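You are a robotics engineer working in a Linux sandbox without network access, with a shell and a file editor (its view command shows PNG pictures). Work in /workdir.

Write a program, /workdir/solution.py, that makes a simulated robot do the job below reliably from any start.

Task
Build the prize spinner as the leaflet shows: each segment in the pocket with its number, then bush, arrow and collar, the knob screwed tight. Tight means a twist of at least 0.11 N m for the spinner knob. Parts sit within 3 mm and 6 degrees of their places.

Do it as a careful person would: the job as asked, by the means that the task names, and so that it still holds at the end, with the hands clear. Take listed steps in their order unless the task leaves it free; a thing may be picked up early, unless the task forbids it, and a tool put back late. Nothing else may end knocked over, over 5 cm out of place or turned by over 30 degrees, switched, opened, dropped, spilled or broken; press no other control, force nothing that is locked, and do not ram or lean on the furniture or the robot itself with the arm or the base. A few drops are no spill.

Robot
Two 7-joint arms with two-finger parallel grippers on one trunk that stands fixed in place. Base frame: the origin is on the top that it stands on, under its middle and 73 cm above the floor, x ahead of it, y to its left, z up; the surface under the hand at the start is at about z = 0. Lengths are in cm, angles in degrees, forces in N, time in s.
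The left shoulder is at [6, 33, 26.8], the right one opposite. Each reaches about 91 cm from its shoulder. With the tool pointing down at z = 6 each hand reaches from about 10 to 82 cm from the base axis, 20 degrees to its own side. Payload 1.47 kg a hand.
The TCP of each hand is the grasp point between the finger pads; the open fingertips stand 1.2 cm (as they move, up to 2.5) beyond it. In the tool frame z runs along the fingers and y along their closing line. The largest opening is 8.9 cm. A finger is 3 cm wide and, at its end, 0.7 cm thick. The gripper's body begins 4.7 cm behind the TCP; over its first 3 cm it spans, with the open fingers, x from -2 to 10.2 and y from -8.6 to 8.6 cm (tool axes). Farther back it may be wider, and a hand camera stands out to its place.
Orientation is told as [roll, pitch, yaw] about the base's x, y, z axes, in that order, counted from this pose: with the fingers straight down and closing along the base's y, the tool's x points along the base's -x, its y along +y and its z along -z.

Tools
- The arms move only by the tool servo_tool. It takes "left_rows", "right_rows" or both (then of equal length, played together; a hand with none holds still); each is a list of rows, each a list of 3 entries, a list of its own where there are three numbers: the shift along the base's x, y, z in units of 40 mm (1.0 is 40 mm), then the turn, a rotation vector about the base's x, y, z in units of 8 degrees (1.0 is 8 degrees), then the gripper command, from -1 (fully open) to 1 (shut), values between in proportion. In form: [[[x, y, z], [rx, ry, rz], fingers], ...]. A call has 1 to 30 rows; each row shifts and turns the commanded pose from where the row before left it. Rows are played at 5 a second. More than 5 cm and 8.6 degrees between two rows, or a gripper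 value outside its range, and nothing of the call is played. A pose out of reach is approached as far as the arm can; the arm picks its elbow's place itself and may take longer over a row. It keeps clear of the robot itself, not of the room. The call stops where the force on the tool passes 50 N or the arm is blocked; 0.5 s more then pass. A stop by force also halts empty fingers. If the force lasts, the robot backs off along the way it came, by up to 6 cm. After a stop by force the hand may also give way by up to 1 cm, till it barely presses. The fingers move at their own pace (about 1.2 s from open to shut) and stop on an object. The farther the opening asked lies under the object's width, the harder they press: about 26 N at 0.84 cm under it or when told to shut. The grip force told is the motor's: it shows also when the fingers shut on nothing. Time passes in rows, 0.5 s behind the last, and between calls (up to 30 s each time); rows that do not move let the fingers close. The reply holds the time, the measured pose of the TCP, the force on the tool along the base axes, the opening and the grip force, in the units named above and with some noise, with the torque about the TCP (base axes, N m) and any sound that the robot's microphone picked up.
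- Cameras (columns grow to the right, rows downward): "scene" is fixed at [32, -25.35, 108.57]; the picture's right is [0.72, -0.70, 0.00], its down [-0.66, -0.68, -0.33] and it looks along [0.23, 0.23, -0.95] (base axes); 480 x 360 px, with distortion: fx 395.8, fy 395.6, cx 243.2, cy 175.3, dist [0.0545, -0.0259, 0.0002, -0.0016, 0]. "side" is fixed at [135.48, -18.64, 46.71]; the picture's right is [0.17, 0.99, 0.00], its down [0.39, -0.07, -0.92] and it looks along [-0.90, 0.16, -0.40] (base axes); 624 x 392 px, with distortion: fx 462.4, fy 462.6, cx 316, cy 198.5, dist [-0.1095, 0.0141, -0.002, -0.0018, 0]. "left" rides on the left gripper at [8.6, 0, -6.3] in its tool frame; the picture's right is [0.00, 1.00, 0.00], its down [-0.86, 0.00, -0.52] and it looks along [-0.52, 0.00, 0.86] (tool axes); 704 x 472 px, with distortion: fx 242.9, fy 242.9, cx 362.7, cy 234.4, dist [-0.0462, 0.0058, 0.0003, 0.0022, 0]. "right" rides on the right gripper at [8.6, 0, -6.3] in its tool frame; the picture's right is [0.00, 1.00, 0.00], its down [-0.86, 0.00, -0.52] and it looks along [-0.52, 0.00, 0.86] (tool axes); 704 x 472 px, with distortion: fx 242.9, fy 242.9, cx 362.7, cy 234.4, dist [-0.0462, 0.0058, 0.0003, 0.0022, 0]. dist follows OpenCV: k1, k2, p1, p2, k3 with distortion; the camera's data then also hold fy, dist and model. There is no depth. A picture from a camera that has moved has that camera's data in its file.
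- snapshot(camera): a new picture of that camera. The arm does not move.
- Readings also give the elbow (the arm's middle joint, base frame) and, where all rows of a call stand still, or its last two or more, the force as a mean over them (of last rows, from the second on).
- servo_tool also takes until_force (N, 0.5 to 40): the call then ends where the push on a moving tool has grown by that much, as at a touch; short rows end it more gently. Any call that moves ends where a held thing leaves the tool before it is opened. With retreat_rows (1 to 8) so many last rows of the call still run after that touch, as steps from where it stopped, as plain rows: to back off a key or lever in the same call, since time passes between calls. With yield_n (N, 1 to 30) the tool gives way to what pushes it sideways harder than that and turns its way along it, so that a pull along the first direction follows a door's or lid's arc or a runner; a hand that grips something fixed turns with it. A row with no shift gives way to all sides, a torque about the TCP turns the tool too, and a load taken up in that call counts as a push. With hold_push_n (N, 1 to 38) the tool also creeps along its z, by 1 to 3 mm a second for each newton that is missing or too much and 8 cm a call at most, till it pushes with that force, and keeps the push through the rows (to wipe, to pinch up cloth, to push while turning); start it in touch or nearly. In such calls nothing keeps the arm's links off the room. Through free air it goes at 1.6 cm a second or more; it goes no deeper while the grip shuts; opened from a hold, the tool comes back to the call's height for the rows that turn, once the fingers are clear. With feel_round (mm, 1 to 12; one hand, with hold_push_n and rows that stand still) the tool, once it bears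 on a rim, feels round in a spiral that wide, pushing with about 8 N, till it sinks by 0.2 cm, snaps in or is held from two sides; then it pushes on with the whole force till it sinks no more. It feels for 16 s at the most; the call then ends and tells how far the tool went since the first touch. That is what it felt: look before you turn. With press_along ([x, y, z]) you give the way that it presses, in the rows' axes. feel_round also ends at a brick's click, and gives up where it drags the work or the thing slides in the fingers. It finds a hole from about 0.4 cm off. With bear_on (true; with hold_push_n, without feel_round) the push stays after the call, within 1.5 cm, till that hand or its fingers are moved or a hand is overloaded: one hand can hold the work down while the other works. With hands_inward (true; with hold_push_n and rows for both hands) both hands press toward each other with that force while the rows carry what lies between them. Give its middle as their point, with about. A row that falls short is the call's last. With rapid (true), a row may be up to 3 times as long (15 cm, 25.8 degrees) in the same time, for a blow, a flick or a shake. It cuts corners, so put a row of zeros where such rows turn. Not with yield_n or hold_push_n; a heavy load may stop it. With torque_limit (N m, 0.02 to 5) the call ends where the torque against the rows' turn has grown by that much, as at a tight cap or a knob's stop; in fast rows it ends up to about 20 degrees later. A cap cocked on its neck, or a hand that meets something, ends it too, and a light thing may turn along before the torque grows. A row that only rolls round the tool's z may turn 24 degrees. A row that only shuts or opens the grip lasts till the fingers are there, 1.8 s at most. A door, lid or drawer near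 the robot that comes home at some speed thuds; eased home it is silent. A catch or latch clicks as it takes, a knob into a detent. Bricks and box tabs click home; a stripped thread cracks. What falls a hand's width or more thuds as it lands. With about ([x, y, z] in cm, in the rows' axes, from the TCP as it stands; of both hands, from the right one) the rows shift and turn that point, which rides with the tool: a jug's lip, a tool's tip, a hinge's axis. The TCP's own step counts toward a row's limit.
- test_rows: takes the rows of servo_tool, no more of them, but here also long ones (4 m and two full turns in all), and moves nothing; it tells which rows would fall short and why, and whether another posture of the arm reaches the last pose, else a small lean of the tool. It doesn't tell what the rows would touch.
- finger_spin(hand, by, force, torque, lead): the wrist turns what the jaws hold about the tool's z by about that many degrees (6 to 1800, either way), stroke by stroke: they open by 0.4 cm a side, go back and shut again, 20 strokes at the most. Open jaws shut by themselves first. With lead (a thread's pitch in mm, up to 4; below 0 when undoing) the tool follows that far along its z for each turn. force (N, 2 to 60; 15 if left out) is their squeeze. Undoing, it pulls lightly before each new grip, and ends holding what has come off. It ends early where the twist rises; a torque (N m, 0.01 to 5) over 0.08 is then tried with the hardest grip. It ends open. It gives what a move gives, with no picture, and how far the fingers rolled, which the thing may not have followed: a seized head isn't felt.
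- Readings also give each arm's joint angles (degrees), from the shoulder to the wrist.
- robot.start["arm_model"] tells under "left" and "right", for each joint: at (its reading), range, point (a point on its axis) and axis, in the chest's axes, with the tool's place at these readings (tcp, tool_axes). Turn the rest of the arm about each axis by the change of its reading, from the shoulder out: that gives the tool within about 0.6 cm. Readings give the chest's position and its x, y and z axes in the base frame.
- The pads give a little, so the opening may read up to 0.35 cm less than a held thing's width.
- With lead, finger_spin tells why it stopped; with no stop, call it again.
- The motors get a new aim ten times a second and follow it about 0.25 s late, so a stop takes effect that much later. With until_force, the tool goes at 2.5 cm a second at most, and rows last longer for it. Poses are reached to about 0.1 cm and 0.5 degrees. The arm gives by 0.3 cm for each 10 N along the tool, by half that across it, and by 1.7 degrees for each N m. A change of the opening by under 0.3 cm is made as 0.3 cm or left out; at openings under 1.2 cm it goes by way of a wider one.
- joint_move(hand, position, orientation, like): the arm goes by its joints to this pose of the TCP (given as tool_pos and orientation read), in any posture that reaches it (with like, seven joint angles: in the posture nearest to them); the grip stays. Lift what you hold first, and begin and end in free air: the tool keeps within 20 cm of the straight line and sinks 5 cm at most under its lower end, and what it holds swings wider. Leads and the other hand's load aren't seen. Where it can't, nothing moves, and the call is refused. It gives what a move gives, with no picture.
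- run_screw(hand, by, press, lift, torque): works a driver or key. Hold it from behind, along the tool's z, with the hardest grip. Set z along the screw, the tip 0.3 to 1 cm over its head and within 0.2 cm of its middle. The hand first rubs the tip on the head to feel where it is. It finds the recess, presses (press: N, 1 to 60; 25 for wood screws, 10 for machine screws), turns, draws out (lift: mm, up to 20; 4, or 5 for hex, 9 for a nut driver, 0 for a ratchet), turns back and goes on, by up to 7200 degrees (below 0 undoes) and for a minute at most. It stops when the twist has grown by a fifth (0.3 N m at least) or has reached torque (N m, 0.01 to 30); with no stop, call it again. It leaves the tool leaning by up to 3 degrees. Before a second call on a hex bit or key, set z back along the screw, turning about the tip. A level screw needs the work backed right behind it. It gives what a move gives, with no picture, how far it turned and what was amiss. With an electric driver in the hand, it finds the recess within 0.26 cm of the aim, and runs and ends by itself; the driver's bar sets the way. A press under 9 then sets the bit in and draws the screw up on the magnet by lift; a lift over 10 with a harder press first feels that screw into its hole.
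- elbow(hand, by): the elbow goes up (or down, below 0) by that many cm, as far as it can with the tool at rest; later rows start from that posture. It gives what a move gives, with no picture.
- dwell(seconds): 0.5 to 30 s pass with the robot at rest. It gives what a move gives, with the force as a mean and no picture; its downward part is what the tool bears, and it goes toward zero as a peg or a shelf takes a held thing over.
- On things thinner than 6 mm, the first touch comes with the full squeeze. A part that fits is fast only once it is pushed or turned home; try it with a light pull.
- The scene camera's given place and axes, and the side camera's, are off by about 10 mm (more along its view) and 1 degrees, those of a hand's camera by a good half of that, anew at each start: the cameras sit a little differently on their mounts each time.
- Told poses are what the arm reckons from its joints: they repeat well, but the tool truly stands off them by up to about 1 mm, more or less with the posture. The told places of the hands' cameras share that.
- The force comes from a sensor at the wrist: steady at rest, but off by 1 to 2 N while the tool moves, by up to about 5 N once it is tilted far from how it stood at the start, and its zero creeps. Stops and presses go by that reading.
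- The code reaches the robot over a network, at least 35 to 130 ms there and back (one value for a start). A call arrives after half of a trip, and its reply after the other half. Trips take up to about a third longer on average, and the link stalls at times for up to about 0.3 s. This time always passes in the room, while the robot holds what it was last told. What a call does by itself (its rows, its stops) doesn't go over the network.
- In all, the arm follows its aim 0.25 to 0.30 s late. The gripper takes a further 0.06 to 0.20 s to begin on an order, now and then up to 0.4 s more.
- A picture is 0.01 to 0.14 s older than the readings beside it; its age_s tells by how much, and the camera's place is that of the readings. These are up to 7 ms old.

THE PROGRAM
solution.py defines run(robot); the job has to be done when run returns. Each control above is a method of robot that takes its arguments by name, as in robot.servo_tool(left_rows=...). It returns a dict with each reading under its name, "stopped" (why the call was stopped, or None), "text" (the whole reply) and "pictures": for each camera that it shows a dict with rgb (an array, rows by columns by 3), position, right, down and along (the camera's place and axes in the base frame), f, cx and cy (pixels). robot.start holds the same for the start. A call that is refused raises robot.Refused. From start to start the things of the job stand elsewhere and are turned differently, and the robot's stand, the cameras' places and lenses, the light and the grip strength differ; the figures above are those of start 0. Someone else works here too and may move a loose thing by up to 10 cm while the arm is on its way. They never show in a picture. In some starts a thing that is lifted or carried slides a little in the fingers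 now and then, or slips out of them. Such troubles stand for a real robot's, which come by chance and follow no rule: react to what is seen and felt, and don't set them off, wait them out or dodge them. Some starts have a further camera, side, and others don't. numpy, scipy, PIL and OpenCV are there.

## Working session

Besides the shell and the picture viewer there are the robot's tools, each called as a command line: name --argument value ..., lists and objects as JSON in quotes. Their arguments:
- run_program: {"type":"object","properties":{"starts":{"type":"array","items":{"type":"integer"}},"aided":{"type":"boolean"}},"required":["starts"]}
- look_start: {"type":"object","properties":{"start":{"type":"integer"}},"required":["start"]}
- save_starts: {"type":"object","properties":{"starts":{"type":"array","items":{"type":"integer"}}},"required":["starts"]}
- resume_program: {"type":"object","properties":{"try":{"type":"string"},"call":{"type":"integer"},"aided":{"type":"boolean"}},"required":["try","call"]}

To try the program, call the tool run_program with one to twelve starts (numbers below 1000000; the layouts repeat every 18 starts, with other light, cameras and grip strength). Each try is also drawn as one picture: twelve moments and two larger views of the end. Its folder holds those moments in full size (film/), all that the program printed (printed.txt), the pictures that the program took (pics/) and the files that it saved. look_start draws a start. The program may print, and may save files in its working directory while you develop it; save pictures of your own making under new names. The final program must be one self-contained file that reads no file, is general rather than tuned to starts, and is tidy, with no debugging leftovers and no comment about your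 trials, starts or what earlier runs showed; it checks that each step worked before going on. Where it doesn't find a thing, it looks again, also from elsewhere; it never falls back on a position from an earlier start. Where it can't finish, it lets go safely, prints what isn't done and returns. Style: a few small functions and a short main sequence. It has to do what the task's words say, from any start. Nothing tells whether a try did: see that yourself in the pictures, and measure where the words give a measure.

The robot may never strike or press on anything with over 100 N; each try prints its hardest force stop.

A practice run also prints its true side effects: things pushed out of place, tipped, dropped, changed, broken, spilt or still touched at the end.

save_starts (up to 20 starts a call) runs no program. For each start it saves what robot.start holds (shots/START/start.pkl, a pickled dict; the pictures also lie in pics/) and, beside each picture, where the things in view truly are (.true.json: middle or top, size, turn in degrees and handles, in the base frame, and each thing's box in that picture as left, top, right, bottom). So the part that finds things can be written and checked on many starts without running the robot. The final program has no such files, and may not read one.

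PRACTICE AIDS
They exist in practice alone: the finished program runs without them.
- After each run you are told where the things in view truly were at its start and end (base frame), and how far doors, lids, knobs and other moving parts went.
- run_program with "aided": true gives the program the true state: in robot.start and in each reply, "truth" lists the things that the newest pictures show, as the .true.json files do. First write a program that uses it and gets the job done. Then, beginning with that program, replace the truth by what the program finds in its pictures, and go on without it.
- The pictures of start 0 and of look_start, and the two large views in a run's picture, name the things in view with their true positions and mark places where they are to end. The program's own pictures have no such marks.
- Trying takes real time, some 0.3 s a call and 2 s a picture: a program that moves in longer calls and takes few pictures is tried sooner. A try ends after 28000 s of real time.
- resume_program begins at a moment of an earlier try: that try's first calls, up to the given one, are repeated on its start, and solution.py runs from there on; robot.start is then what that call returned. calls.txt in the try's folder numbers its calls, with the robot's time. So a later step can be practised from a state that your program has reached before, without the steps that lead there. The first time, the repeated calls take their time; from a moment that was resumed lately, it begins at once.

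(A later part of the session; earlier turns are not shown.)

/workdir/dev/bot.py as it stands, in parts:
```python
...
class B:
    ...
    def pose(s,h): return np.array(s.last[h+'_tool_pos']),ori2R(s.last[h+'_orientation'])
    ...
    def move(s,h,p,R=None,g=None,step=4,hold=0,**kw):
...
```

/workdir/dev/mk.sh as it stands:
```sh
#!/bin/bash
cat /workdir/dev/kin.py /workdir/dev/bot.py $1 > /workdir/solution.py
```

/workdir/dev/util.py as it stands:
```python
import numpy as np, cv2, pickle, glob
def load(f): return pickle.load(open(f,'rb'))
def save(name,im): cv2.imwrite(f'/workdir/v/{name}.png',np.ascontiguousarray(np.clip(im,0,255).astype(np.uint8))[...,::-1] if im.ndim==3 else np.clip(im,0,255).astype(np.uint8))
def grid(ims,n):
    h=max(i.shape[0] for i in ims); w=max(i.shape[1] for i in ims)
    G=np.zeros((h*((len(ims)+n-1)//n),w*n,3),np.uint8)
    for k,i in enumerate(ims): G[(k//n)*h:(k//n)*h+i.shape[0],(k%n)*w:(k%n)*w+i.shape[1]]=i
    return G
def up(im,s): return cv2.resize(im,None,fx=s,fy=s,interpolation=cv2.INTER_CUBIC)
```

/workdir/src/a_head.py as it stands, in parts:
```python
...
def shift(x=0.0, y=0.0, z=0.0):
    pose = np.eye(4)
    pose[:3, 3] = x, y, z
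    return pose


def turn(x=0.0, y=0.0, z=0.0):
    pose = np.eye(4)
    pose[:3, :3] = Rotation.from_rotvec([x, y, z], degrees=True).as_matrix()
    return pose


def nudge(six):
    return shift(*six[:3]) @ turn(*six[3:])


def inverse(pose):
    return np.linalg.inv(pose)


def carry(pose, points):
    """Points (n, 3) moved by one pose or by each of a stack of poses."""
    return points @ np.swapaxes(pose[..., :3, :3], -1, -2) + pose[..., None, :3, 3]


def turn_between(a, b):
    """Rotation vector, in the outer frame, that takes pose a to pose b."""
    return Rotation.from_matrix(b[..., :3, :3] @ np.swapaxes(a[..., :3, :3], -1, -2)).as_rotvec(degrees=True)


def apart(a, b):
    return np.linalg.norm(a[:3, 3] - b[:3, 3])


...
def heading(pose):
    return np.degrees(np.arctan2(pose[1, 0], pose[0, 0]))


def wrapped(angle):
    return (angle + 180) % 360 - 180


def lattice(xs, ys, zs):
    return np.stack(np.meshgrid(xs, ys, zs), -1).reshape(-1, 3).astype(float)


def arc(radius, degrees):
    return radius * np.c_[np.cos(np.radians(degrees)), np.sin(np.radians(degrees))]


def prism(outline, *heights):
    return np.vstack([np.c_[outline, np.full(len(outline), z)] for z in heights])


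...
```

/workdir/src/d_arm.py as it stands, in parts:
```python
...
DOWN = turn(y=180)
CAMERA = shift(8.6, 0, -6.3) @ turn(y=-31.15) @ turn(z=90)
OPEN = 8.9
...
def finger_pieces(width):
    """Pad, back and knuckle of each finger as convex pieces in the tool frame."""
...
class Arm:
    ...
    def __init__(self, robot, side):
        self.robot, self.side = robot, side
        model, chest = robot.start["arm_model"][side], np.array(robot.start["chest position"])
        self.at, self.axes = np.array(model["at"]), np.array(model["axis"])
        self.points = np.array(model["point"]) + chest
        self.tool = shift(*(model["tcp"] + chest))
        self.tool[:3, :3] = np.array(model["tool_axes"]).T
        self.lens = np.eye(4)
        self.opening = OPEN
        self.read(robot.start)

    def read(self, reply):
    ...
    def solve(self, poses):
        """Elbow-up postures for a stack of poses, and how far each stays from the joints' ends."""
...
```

```bash
cd /workdir; cat > src/c_vision.py <<'EOF'

# ---------------------------------------------------------------- seeing

class View:
    """A picture of a hand's camera, with what the fingers hide masked out."""

    def __init__(self, picture, lens, gains, width):
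        self.rgb = picture["rgb"].astype(np.float32) * np.float32(gains)
        self.matrix = np.array([[picture["f"], 0, picture["cx"]], [0, picture.get("fy", picture["f"]), picture["cy"]],
                                [0, 0, 1]])
        self.dist = np.array(picture.get("dist", np.zeros(5)), float)
        self.told = shift(*picture["position"])
        self.told[:3, :3] = Rotation.from_matrix(
            np.array([picture["right"], picture["down"], picture["along"]]).T).as_matrix()
        self.tool = self.told @ inverse(CAMERA)
        self.width = width
        self.likenesses = {}
        self.mount(lens)

    def mount(self, lens):
        """Applies the correction of the camera's place on the hand."""
        self.camera = self.told @ lens
        self.hidden = np.ones(self.rgb.shape[:2], np.uint8)
        self.hidden[1:-1, 1:-1] = 0
        for piece in finger_pieces(self.width) + [lattice([-2.7, 2.7], [-5, 5], [-4.4, -5])]:
            dense = (piece[:, None] + piece[None]).reshape(-1, 3) / 2
            cv2.fillConvexPoly(self.hidden, cv2.convexHull(self.project(carry(self.tool, dense)).astype(np.int32)), 1)
        self.hidden = cv2.dilate(self.hidden, np.ones((7, 7), np.uint8))

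    def flat(self, points, camera=None):
        camera = self.camera if camera is None else camera
        local = (points - camera[:3, 3]) @ camera[:3, :3]
        return local[..., :2] / np.maximum(local[..., 2:], 0.3)

    def project(self, points, camera=None):
        x, y = np.moveaxis(self.flat(points, camera), -1, 0)
        k1, k2, p1, p2, k3 = self.dist
        r2 = np.minimum(x * x + y * y, 5)
        scale = 1 + r2 * (k1 + r2 * (k2 + r2 * k3))
        bent = np.stack([x * scale + 2 * p1 * x * y + p2 * (r2 + 2 * x * x),
                         y * scale + 2 * p2 * x * y + p1 * (r2 + 2 * y * y)], -1)
        return bent * self.matrix.diagonal()[:2] + self.matrix[:2, 2]

    def ray(self, pixel):
        flat = cv2.undistortPoints(np.array(pixel, float).reshape(1, 1, 2), self.matrix, self.dist).ravel()
        return self.camera[:3, :3] @ np.append(flat, 1)

    def sees(self, points):
        return sample(self.hidden, self.project(points), 1) == 0

    def likeness(self, colour):
        if colour not in self.likenesses:
            self.likenesses[colour] = colour(self.rgb)
        return self.likenesses[colour]


def sample(image, pixels, outside=0):
    grid = np.float32(pixels).reshape(len(pixels), -1, 2)
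    values = cv2.remap(image, grid, None, cv2.INTER_LINEAR, borderValue=(outside,) * 4)
    return values.reshape(pixels.shape[:-1] + image.shape[2:])


def silhouette(view, pose, pieces, covers=()):
    """Points and tangents, in the part's frame, along the outline that convex pieces show in a view."""
    camera = inverse(pose) @ view.camera
    hulls = []
    for piece in list(pieces) + list(covers):
        flat = view.flat(piece, camera) * view.matrix[0, 0]
        order = cv2.convexHull(np.float32(flat), returnPoints=False).ravel()
        hulls.append((piece[order], flat[order], np.roll(flat[order], -1, 0) - flat[order]))
    points, tangents = [], []
    for index, (corners, _, sides) in enumerate(hulls[:len(pieces)]):
        run = np.r_[0, np.cumsum(np.linalg.norm(sides, axis=1))]
        side, part = np.divmod(np.interp(np.arange(1, run[-1], max(2.5, run[-1] / 120)), run, np.arange(len(run))), 1)
        tangent = (np.roll(corners, -1, 0) - corners)[side.astype(int)]
        point = corners[side.astype(int)] + part[:, None] * tangent
        flat = view.flat(point, camera) * view.matrix[0, 0]
        free = np.ones(len(point), bool)
        for _, starts, others in hulls[:index] + hulls[index + 1:]:
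            outward = others[:, ::-1] * [1, -1] / (np.linalg.norm(others, axis=1)[:, None] + 1e-9)
            free &= (flat @ outward.T - (starts * outward).sum(1)).max(1) > 1.5
        points.append(point[free])
        tangents.append(tangent[free])
    return np.vstack(points), np.vstack(tangents)


def find_edges(view, pose, points, tangents, colour, reach):
    """For each model point in sight: the point, the edge pixel found across it, its normal and its strength."""
    world = carry(pose, points)
    keep = view.sees(world) if len(points) else []
    if not np.any(keep):
        return np.zeros((0, 3)), np.zeros((0, 2)), np.zeros((0, 2)), np.zeros(0)
    pixels = view.project(world[keep])
    along = view.project(carry(pose, points[keep] + 0.01 * tangents[keep])) - pixels
    along /= np.linalg.norm(along, axis=1)[:, None] + 1e-12
    normals = along[:, ::-1] * [1, -1]
    steps = np.arange(-reach - 2, reach + 2.1, 0.5)
    lines = pixels[:, None] + steps[:, None] * normals[:, None]
    rgb, like = (sum(sample(image, lines + side * along[:, None]) for side in (-1, 0, 1)) / 3
                 for image in (view.rgb, view.likeness(colour)))
    change = np.linalg.norm(gaussian_filter1d(rgb, 1.3, axis=1, order=1), axis=2)
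    fall = np.maximum(-gaussian_filter1d(like, 1.8, axis=1, order=1), 0)
    strength = np.sqrt(change * fall) / (rgb.mean((1, 2))[:, None] + 40) * 200
    strength[sample(view.hidden, lines, 1) > 0] = 0
    best = (strength * np.exp(-0.5 * (steps / reach) ** 2))[:, 4:-4].argmax(1) + 4
    before, peak, after = (strength[np.arange(len(best)), best + k] for k in (-1, 0, 1))
    offsets = steps[best] + np.clip(0.25 * (before - after) / np.minimum(before - 2 * peak + after, -1e-6), -0.5, 0.5)
    return points[keep], pixels + offsets[:, None] * normals, normals, peak


def fit(thing, views, pose, reaches, freedom=ANYWHERE, lens=None):
    """Pulls a thing's edges onto those in the views; freedom says how far each coordinate may plausibly move.

    Gives the pose and the share of its visible edges that were found. With lens, the views' mount is refined too.
    """
    spread = np.r_[freedom, [] if lens is None else [1, 1, 1, 1, 1, 1]]
    state, support = np.zeros(len(spread)), 0.0

    def placed(state):
        return shift(*pose[:3, 3] + state[:3]) @ turn(*state[3:6]) @ shift(*-pose[:3, 3]) @ pose

    def misses(state):
        at, extra = placed(state), None if lens is None else lens @ nudge(state[6:])
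        return np.concatenate([((view.project(carry(at, points), None if lens is None else view.told @ extra)
                                 - pixels) * normals).sum(1) for view, points, pixels, normals, _ in found])

    for reach in reaches:
        at = placed(state)
        found = [(view, *find_edges(view, at, *edge, reach)) for view in views for edge in thing.edges(view, at)]
        trust = np.clip(np.concatenate([entry[4] for entry in found]) / 2 - 0.5, 0, 1)
        if trust.sum() < 8:
            return at, 0.0
        miss = misses(state)
        slope = np.array([(misses(state + 1e-3 * unit) - miss) / 1e-3 for unit in np.eye(len(state))]).T
        step = np.zeros(len(state))
        for _ in range(4):
            weighted = slope.T * trust / (1 + ((miss + slope @ step) / (reach / 4)) ** 2)
            step = -np.linalg.solve(weighted @ slope + np.diag(spread ** -2.0), weighted @ miss + state / spread ** 2)
        state = state + step
        support = np.mean(trust * np.exp(-0.5 * (miss + slope @ step) ** 2 / 0.8 ** 2))
        if lens is not None:
            for view in views:
                view.mount(lens @ nudge(state[6:]))
    return placed(state), support


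def spot_base(view):
    """A first guess of the base's pose from its white rim, its ribs and the black tab at pocket 5."""
    plane = lattice(np.arange(10, 90, 0.25), np.arange(-35, 35, 0.25), [RIM_TOP]).reshape(280, 320, 3)
    picture = sample(view.likeness(white), view.project(plane)) * view.sees(plane)
    radius = np.hypot(*np.mgrid[-56:57, -56:57]) / 4
    ring, beside = np.abs(radius - 11.6) < 0.45, np.abs(np.abs(radius - 11.6) - 1.5) < 0.5
    match = cv2.filter2D(np.float32(picture), -1, ring / ring.sum() - beside / beside.sum())
    centre = plane[np.unravel_index(match.argmax(), match.shape)]
    angles = np.arange(360.0)

    def around(*radii):
        rings = np.array([centre + prism(arc(radius, angles), 0) for radius in radii])
        return np.where(view.sees(rings), sample(view.likeness(white), view.project(rings)), np.nan)

    ribs = np.nan_to_num(np.nanmean(np.r_[around(5, 6, 7, 8, 9, 10), np.zeros((1, 360))], 0))
    first = np.degrees(np.angle(ribs @ np.exp(8j * np.radians(angles)))) / 8 + 22.5
    outside = np.nan_to_num(around(12.4, 12.7, 13.0, 13.3), nan=255).min(0)
    tab = min(first + 45 * np.arange(8), key=lambda at: outside[np.abs(wrapped(angles - at)) < 7].mean())
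    return shift(*centre[:2], BOARD_TOP) @ turn(z=tab + 90)

EOF
cat > src/b_parts.py <<'EOF'

BOARD_TOP, POCKET_FLOOR, RIM_TOP = 0.9, 2.3, 2.9
ANYWHERE = np.array([3, 3, 3, 40, 40, 40])
LEVEL = np.array([3, 3, 0.002, 0.01, 0.01, 40])


def white(rgb):
    return rgb.min(-1)


class Base:
    """The spinner's base. Its frame stands on the board under the spindle, with pocket 3 along x."""

    def __init__(self):
        angles = np.arange(1.5, 360, 3)
        outer, inner = angles[np.abs(angles - 270) > 15], angles[np.abs(angles % 45 - 22.5) > 4]
        points, tangents = [arc(12.22, outer), arc(10.98, inner)], [-arc(1, outer + 90), arc(1, inner + 90)]
        for rib in np.arange(22.5, 360, 45):
            for side in (1, -1):
                points.append(np.linspace(3.2, 10.2, 12)[:, None] * arc(1, rib) + arc(0.14 * side, rib + 90))
                tangents.append(np.tile(arc(side, rib), (12, 1)))
        self.lines = prism(np.vstack(points), RIM_TOP - BOARD_TOP), prism(np.vstack(tangents), 0)

    def edges(self, view, pose):
        return [(*self.lines, white)]


BASE = Base()

EOF
sed -i 's/CAMERA = shift(8.6, 0, -6.3)/CAMERA = shift(8.61, 0, -6.3)/' src/d_arm.py
cat > dev/L.py <<'EOF'
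import sys,time,glob; sys.path.insert(0,'/workdir/dev')
from util import *
import numpy as np
exec(''.join(open(f).read() for f in sorted(glob.glob('/workdir/src/[a-d]*.py'))))
np.set_printoptions(precision=2,suppress=True,linewidth=170)
FILES=sorted(glob.glob('/workdir/runs/00[56]*/data.pkl'))
def draw(view,thing,pose,r=None,s=2):
    im=up(np.clip(view.rgb,0,255).astype(np.uint8),s)
    for P,T,_ in thing.edges(view,pose):
        if len(P):
            W=carry(pose,P)
            for u,ok in zip(view.project(W),view.sees(W)): 
                x,y=((u+0.5)*s-0.5).round().astype(int)
                if 0<=x<im.shape[1] and 0<=y<im.shape[0]: im[y:y+1+(s>2),x:x+1+(s>2)]=(0,255,0) if ok else (255,0,255)
    if r:
        c=(view.project(pose[:3,3]+pose[:3,2])*s).astype(int); im=np.pad(im,((r*s,r*s),(r*s,r*s),(0,0))); c=np.clip(c,0,[704*s,472*s]); im=im[c[1]:c[1]+2*r*s,c[0]:c[0]+2*r*s]
    return im
EOF
cat > dev/t5.py <<'EOF'
exec(open('/workdir/dev/L.py').read())
CAL={}
for f in FILES:
    D=load(f)
    for side in('left','right'):
        t=time.time()
        S=[View(d['pic'],np.eye(4),1,d['width']) for d in D if d['side']==side and d['tag']=='survey'][0]
        V=[View(d['pic'],np.eye(4),1,d['width']) for d in D if d['side']==side and d['tag']=='calib']
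        p0=spot_base(S); p,s0=fit(BASE,[S],p0,(8,5,3,2),np.array([3,3,1,1,1,10]))
        p=shift(*p[:2,3],BOARD_TOP)@turn(z=heading(p))
        p,s=fit(BASE,V+[S],p,(24,16,12,8,6,4,3,2,2),LEVEL,np.eye(4)); lens=inverse(V[0].told)@V[0].camera
        each=[fit(BASE,[v],p,(3,2,2),LEVEL) for v in V+[S]]
        print(f.split('/')[-2],side[0],p0[:2,3],round(heading(p0)),round(s0,2),'|',p[:2,3],round(heading(p),2),round(s,2),lens[:3,3],turn_between(np.eye(4),lens),'dev',np.array([apart(e[0],p) for e in each]),round(time.time()-t,1))
        CAL[f,side]=(lens,p)
pickle.dump(CAL,open('/workdir/dev/cal.pkl','wb'))
EOF
python3 dev/t5.py
```

```text
005_start0 l [48.75  3.75] 0 0.92 | [48.11  4.32] 0.79 0.94 [ 0.11  0.27 -0.08] [-0.4   0.84 -0.86] dev [0.01 0.01 0.01 0.01] 0.4
005_start0 r [48.    4.25] -1 0.89 | [47.98  4.31] 0.22 0.92 [-0.05  0.22 -0.04] [ 0.22  0.17 -0.39] dev [0.02 0.01 0.01 0.02 0.  ] 0.5
005_start3 l [47.25  3.5 ] 0 0.93 | [47.88  4.24] 0.53 0.93 [-0.32  0.41  0.15] [-0.47 -0.39 -0.87] dev [0.01 0.02 0.01 0.01] 0.4
005_start3 r [47.75  4.  ] 1 0.9 | [48.01  4.41] 0.36 0.88 [-0.26  0.49 -0.7 ] [ 0.13 -0.18  0.07] dev [0.02 0.03 0.02 0.01 0.03] 0.5
006_start19 l [47.25  3.75] -1 0.92 | [48.01  4.23] 0.52 0.94 [-0.81  0.22  0.9 ] [-0.33  0.28 -0.61] dev [0.01 0.02 0.01 0.01] 0.4
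006_start19 r [47.5   4.75] 0 0.91 | [48.   4.3] 0.15 0.94 [-0.34 -0.49 -0.08] [ 0.04 -0.22  0.58] dev [0.01 0.01 0.01 0.   0.  ] 0.5
006_start22 l [47.5  4.5] 1 0.89 | [47.92  4.23] 0.73 0.94 [-0.16  0.36 -1.25] [ 0.45 -0.28 -0.52] dev [0.01 0.02 0.01 0.  ] 0.4
006_start22 r [48.25  3.75] 0 0.91 | [48.06  4.31] 0.05 0.94 [0.21 0.63 0.47] [-0.06 -0.01  0.09] dev [0.01 0.01 0.01 0.01 0.  ] 0.5
006_start23 l [48.    3.75] 0 0.91 | [47.95  4.23] 0.18 0.94 [-0.12  0.41  0.34] [-0.08  0.17 -0.03] dev [0.01 0.01 0.01 0.  ] 0.4
006_start23 r [47.5   4.75] 0 0.88 | [48.01  4.34] 0.15 0.93 [-0.03 -0.88 -0.33] [-0.54 -0.6   0.  ] dev [0.01 0.01 0.   0.01 0.  ] 0.5
006_start27 l [48.    4.25] 0 0.81 | [48.05  4.5 ] 0.82 0.89 [-0.03  0.22  0.24] [-0.04  0.18 -0.67] dev [0.01 0.02 0.01 0.01] 0.4
006_start27 r [48.75  4.5 ] 1 0.88 | [48.01  4.3 ] 0.39 0.92 [ 0.67 -0.08  0.74] [ 0.07  0.17 -0.43] dev [0.02 0.01 0.   0.01 0.01] 0.5
006_start29 l [47.75  3.5 ] 0 0.91 | [47.78  4.24] 0.1 0.94 [-0.13  0.44 -0.81] [-0.76  0.1  -0.35] dev [0.01 0.01 0.01 0.  ] 0.4
006_start29 r [48.5   4.25] 1 0.88 | [47.92  4.28] 0.09 0.91 [ 0.35  0.42 -0.69] [0.5  0.18 0.39] dev [0.03 0.03 0.02 0.02 0.03] 0.5
006_start30 l [48.    5.25] 0 0.93 | [47.98  4.41] 0.57 0.93 [-0.31 -1.    0.01] [-0.11  0.5  -0.88] dev [0.   0.01 0.01 0.01] 0.4
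006_start30 r [47.5   3.75] 0 0.9 | [48.03  4.24] 0.31 0.93 [-0.55  0.63 -0.66] [ 0.28  0.11 -0.07] dev [0.   0.01 0.   0.   0.02] 0.5
006_start31 l [48.  4.] 3 0.9 | [47.95  4.16] 0.27 0.93 [ 0.11  0.56 -0.81] [ 0.38 -0.07 -0.26] dev [0.01 0.02 0.01 0.01] 0.4
006_start31 r [47.5  4. ] -1 0.86 | [48.02  4.32] 0.15 0.91 [-0.25  0.25 -0.33] [ 0.08 -0.55 -0.67] dev [0.   0.02 0.02 0.01 0.01] 0.5
006_start32 l [48.25  4.5 ] 0 0.91 | [48.09  4.32] 0.8 0.95 [-0.14 -0.06  0.66] [ 0.17  0.65 -0.52] dev [0.01 0.01 0.01 0.  ] 0.4
006_start32 r [48.5  4.5] 0 0.9 | [48.02  4.3 ] 0.18 0.94 [ 0.38 -0.07  0.1 ] [ 0.28  0.16 -0.14] dev [0.01 0.01 0.01 0.01 0.  ] 0.5
006_start33 l [48.    4.25] 0 0.93 | [48.05  4.14] 0.97 0.94 [-0.18  0.01 -0.32] [ 0.01  0.28 -1.29] dev [0.   0.01 0.01 0.01] 0.4
006_start33 r [48.5   3.75] 1 0.83 | [47.99  4.33] 0.2 0.87 [0.44 0.3  0.66] [-0.53 -0.05 -0.47] dev [0.   0.01 0.02 0.02 0.04] 0.5
006_start35 l [47.75  4.5 ] 1 0.92 | [48.06  4.41] 0.47 0.91 [-0.11 -0.04 -0.7 ] [-0.07 -0.26 -0.36] dev [0.01 0.01 0.   0.01] 0.4
006_start35 r [48.25  3.  ] 1 0.93 | [47.95  4.26] 0.07 0.91 [0.31 0.79 1.31] [-0.61 -0.09  0.31] dev [0.01 0.01 0.01 0.01 0.01] 0.5
```

```bash
cd /workdir; ls; ls src dev runs; cat src/a_head.py src/b_parts.py
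```

```text
dev
pics
runs
shots
solution.py
src
start0
v
dev:
L.py
bot.py
c0.npy
cal.pkl
e1.py
e2.py
e3.py
kin.py
mk.sh
t1.py
t2.py
t3.py
t4.py
t5.py
util.py
vis0.py

runs:
002_start0
003_start0
004_start0
005_start0
005_start3
006_start19
006_start22
006_start23
006_start27
006_start29
006_start30
006_start31
006_start32
006_start33
006_start35

src:
a_head.py
b_parts.py
c_vision.py
d_arm.py
"""Builds the prize spinner: eight segments, then bush, arrow, collar and knob.

Lengths are in cm, angles in degrees, poses are 4 x 4 matrices in the base frame.
"""
from dataclasses import dataclass, field

import cv2
import numpy as np
from scipy.ndimage import gaussian_filter1d
from scipy.optimize import least_squares
from scipy.spatial.transform import Rotation


class Trouble(Exception):
    """A step did not work; the message says which."""


# ---------------------------------------------------------------- poses

def shift(x=0.0, y=0.0, z=0.0):
    pose = np.eye(4)
    pose[:3, 3] = x, y, z
    return pose


def turn(x=0.0, y=0.0, z=0.0):
    pose = np.eye(4)
    pose[:3, :3] = Rotation.from_rotvec([x, y, z], degrees=True).as_matrix()
    return pose


def nudge(six):
    return shift(*six[:3]) @ turn(*six[3:])


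def inverse(pose):
    return np.linalg.inv(pose)


def carry(pose, points):
    """Points (n, 3) moved by one pose or by each of a stack of poses."""
    return points @ np.swapaxes(pose[..., :3, :3], -1, -2) + pose[..., None, :3, 3]


def turn_between(a, b):
    """Rotation vector, in the outer frame, that takes pose a to pose b."""
    return Rotation.from_matrix(b[..., :3, :3] @ np.swapaxes(a[..., :3, :3], -1, -2)).as_rotvec(degrees=True)


def apart(a, b):
    return np.linalg.norm(a[:3, 3] - b[:3, 3])


def lean(pose):
    """Angle between the pose's z and straight up."""
    return np.degrees(np.arccos(np.clip(pose[..., 2, 2], -1, 1)))


def heading(pose):
    return np.degrees(np.arctan2(pose[1, 0], pose[0, 0]))


def wrapped(angle):
    return (angle + 180) % 360 - 180


def lattice(xs, ys, zs):
    return np.stack(np.meshgrid(xs, ys, zs), -1).reshape(-1, 3).astype(float)


def arc(radius, degrees):
    return radius * np.c_[np.cos(np.radians(degrees)), np.sin(np.radians(degrees))]


def prism(outline, *heights):
    return np.vstack([np.c_[outline, np.full(len(outline), z)] for z in heights])


def cylinder(radius, *heights, sides=32):
    return prism(arc(radius, np.arange(sides) * 360 / sides), *heights)


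BOARD_TOP, POCKET_FLOOR, RIM_TOP = 0.9, 2.3, 2.9
ANYWHERE = np.array([3, 3, 3, 40, 40, 40])
LEVEL = np.array([3, 3, 0.002, 0.01, 0.01, 40])


def white(rgb):
    return rgb.min(-1)


class Base:
    """The spinner's base. Its frame stands on the board under the spindle, with pocket 3 along x."""

    def __init__(self):
        angles = np.arange(1.5, 360, 3)
        outer, inner = angles[np.abs(angles - 270) > 15], angles[np.abs(angles % 45 - 22.5) > 4]
        points, tangents = [arc(12.22, outer), arc(10.98, inner)], [-arc(1, outer + 90), arc(1, inner + 90)]
        for rib in np.arange(22.5, 360, 45):
            for side in (1, -1):
                points.append(np.linspace(3.2, 10.2, 12)[:, None] * arc(1, rib) + arc(0.14 * side, rib + 90))
                tangents.append(np.tile(arc(side, rib), (12, 1)))
        self.lines = prism(np.vstack(points), RIM_TOP - BOARD_TOP), prism(np.vstack(tangents), 0)

    def edges(self, view, pose):
        return [(*self.lines, white)]


BASE = Base()
```

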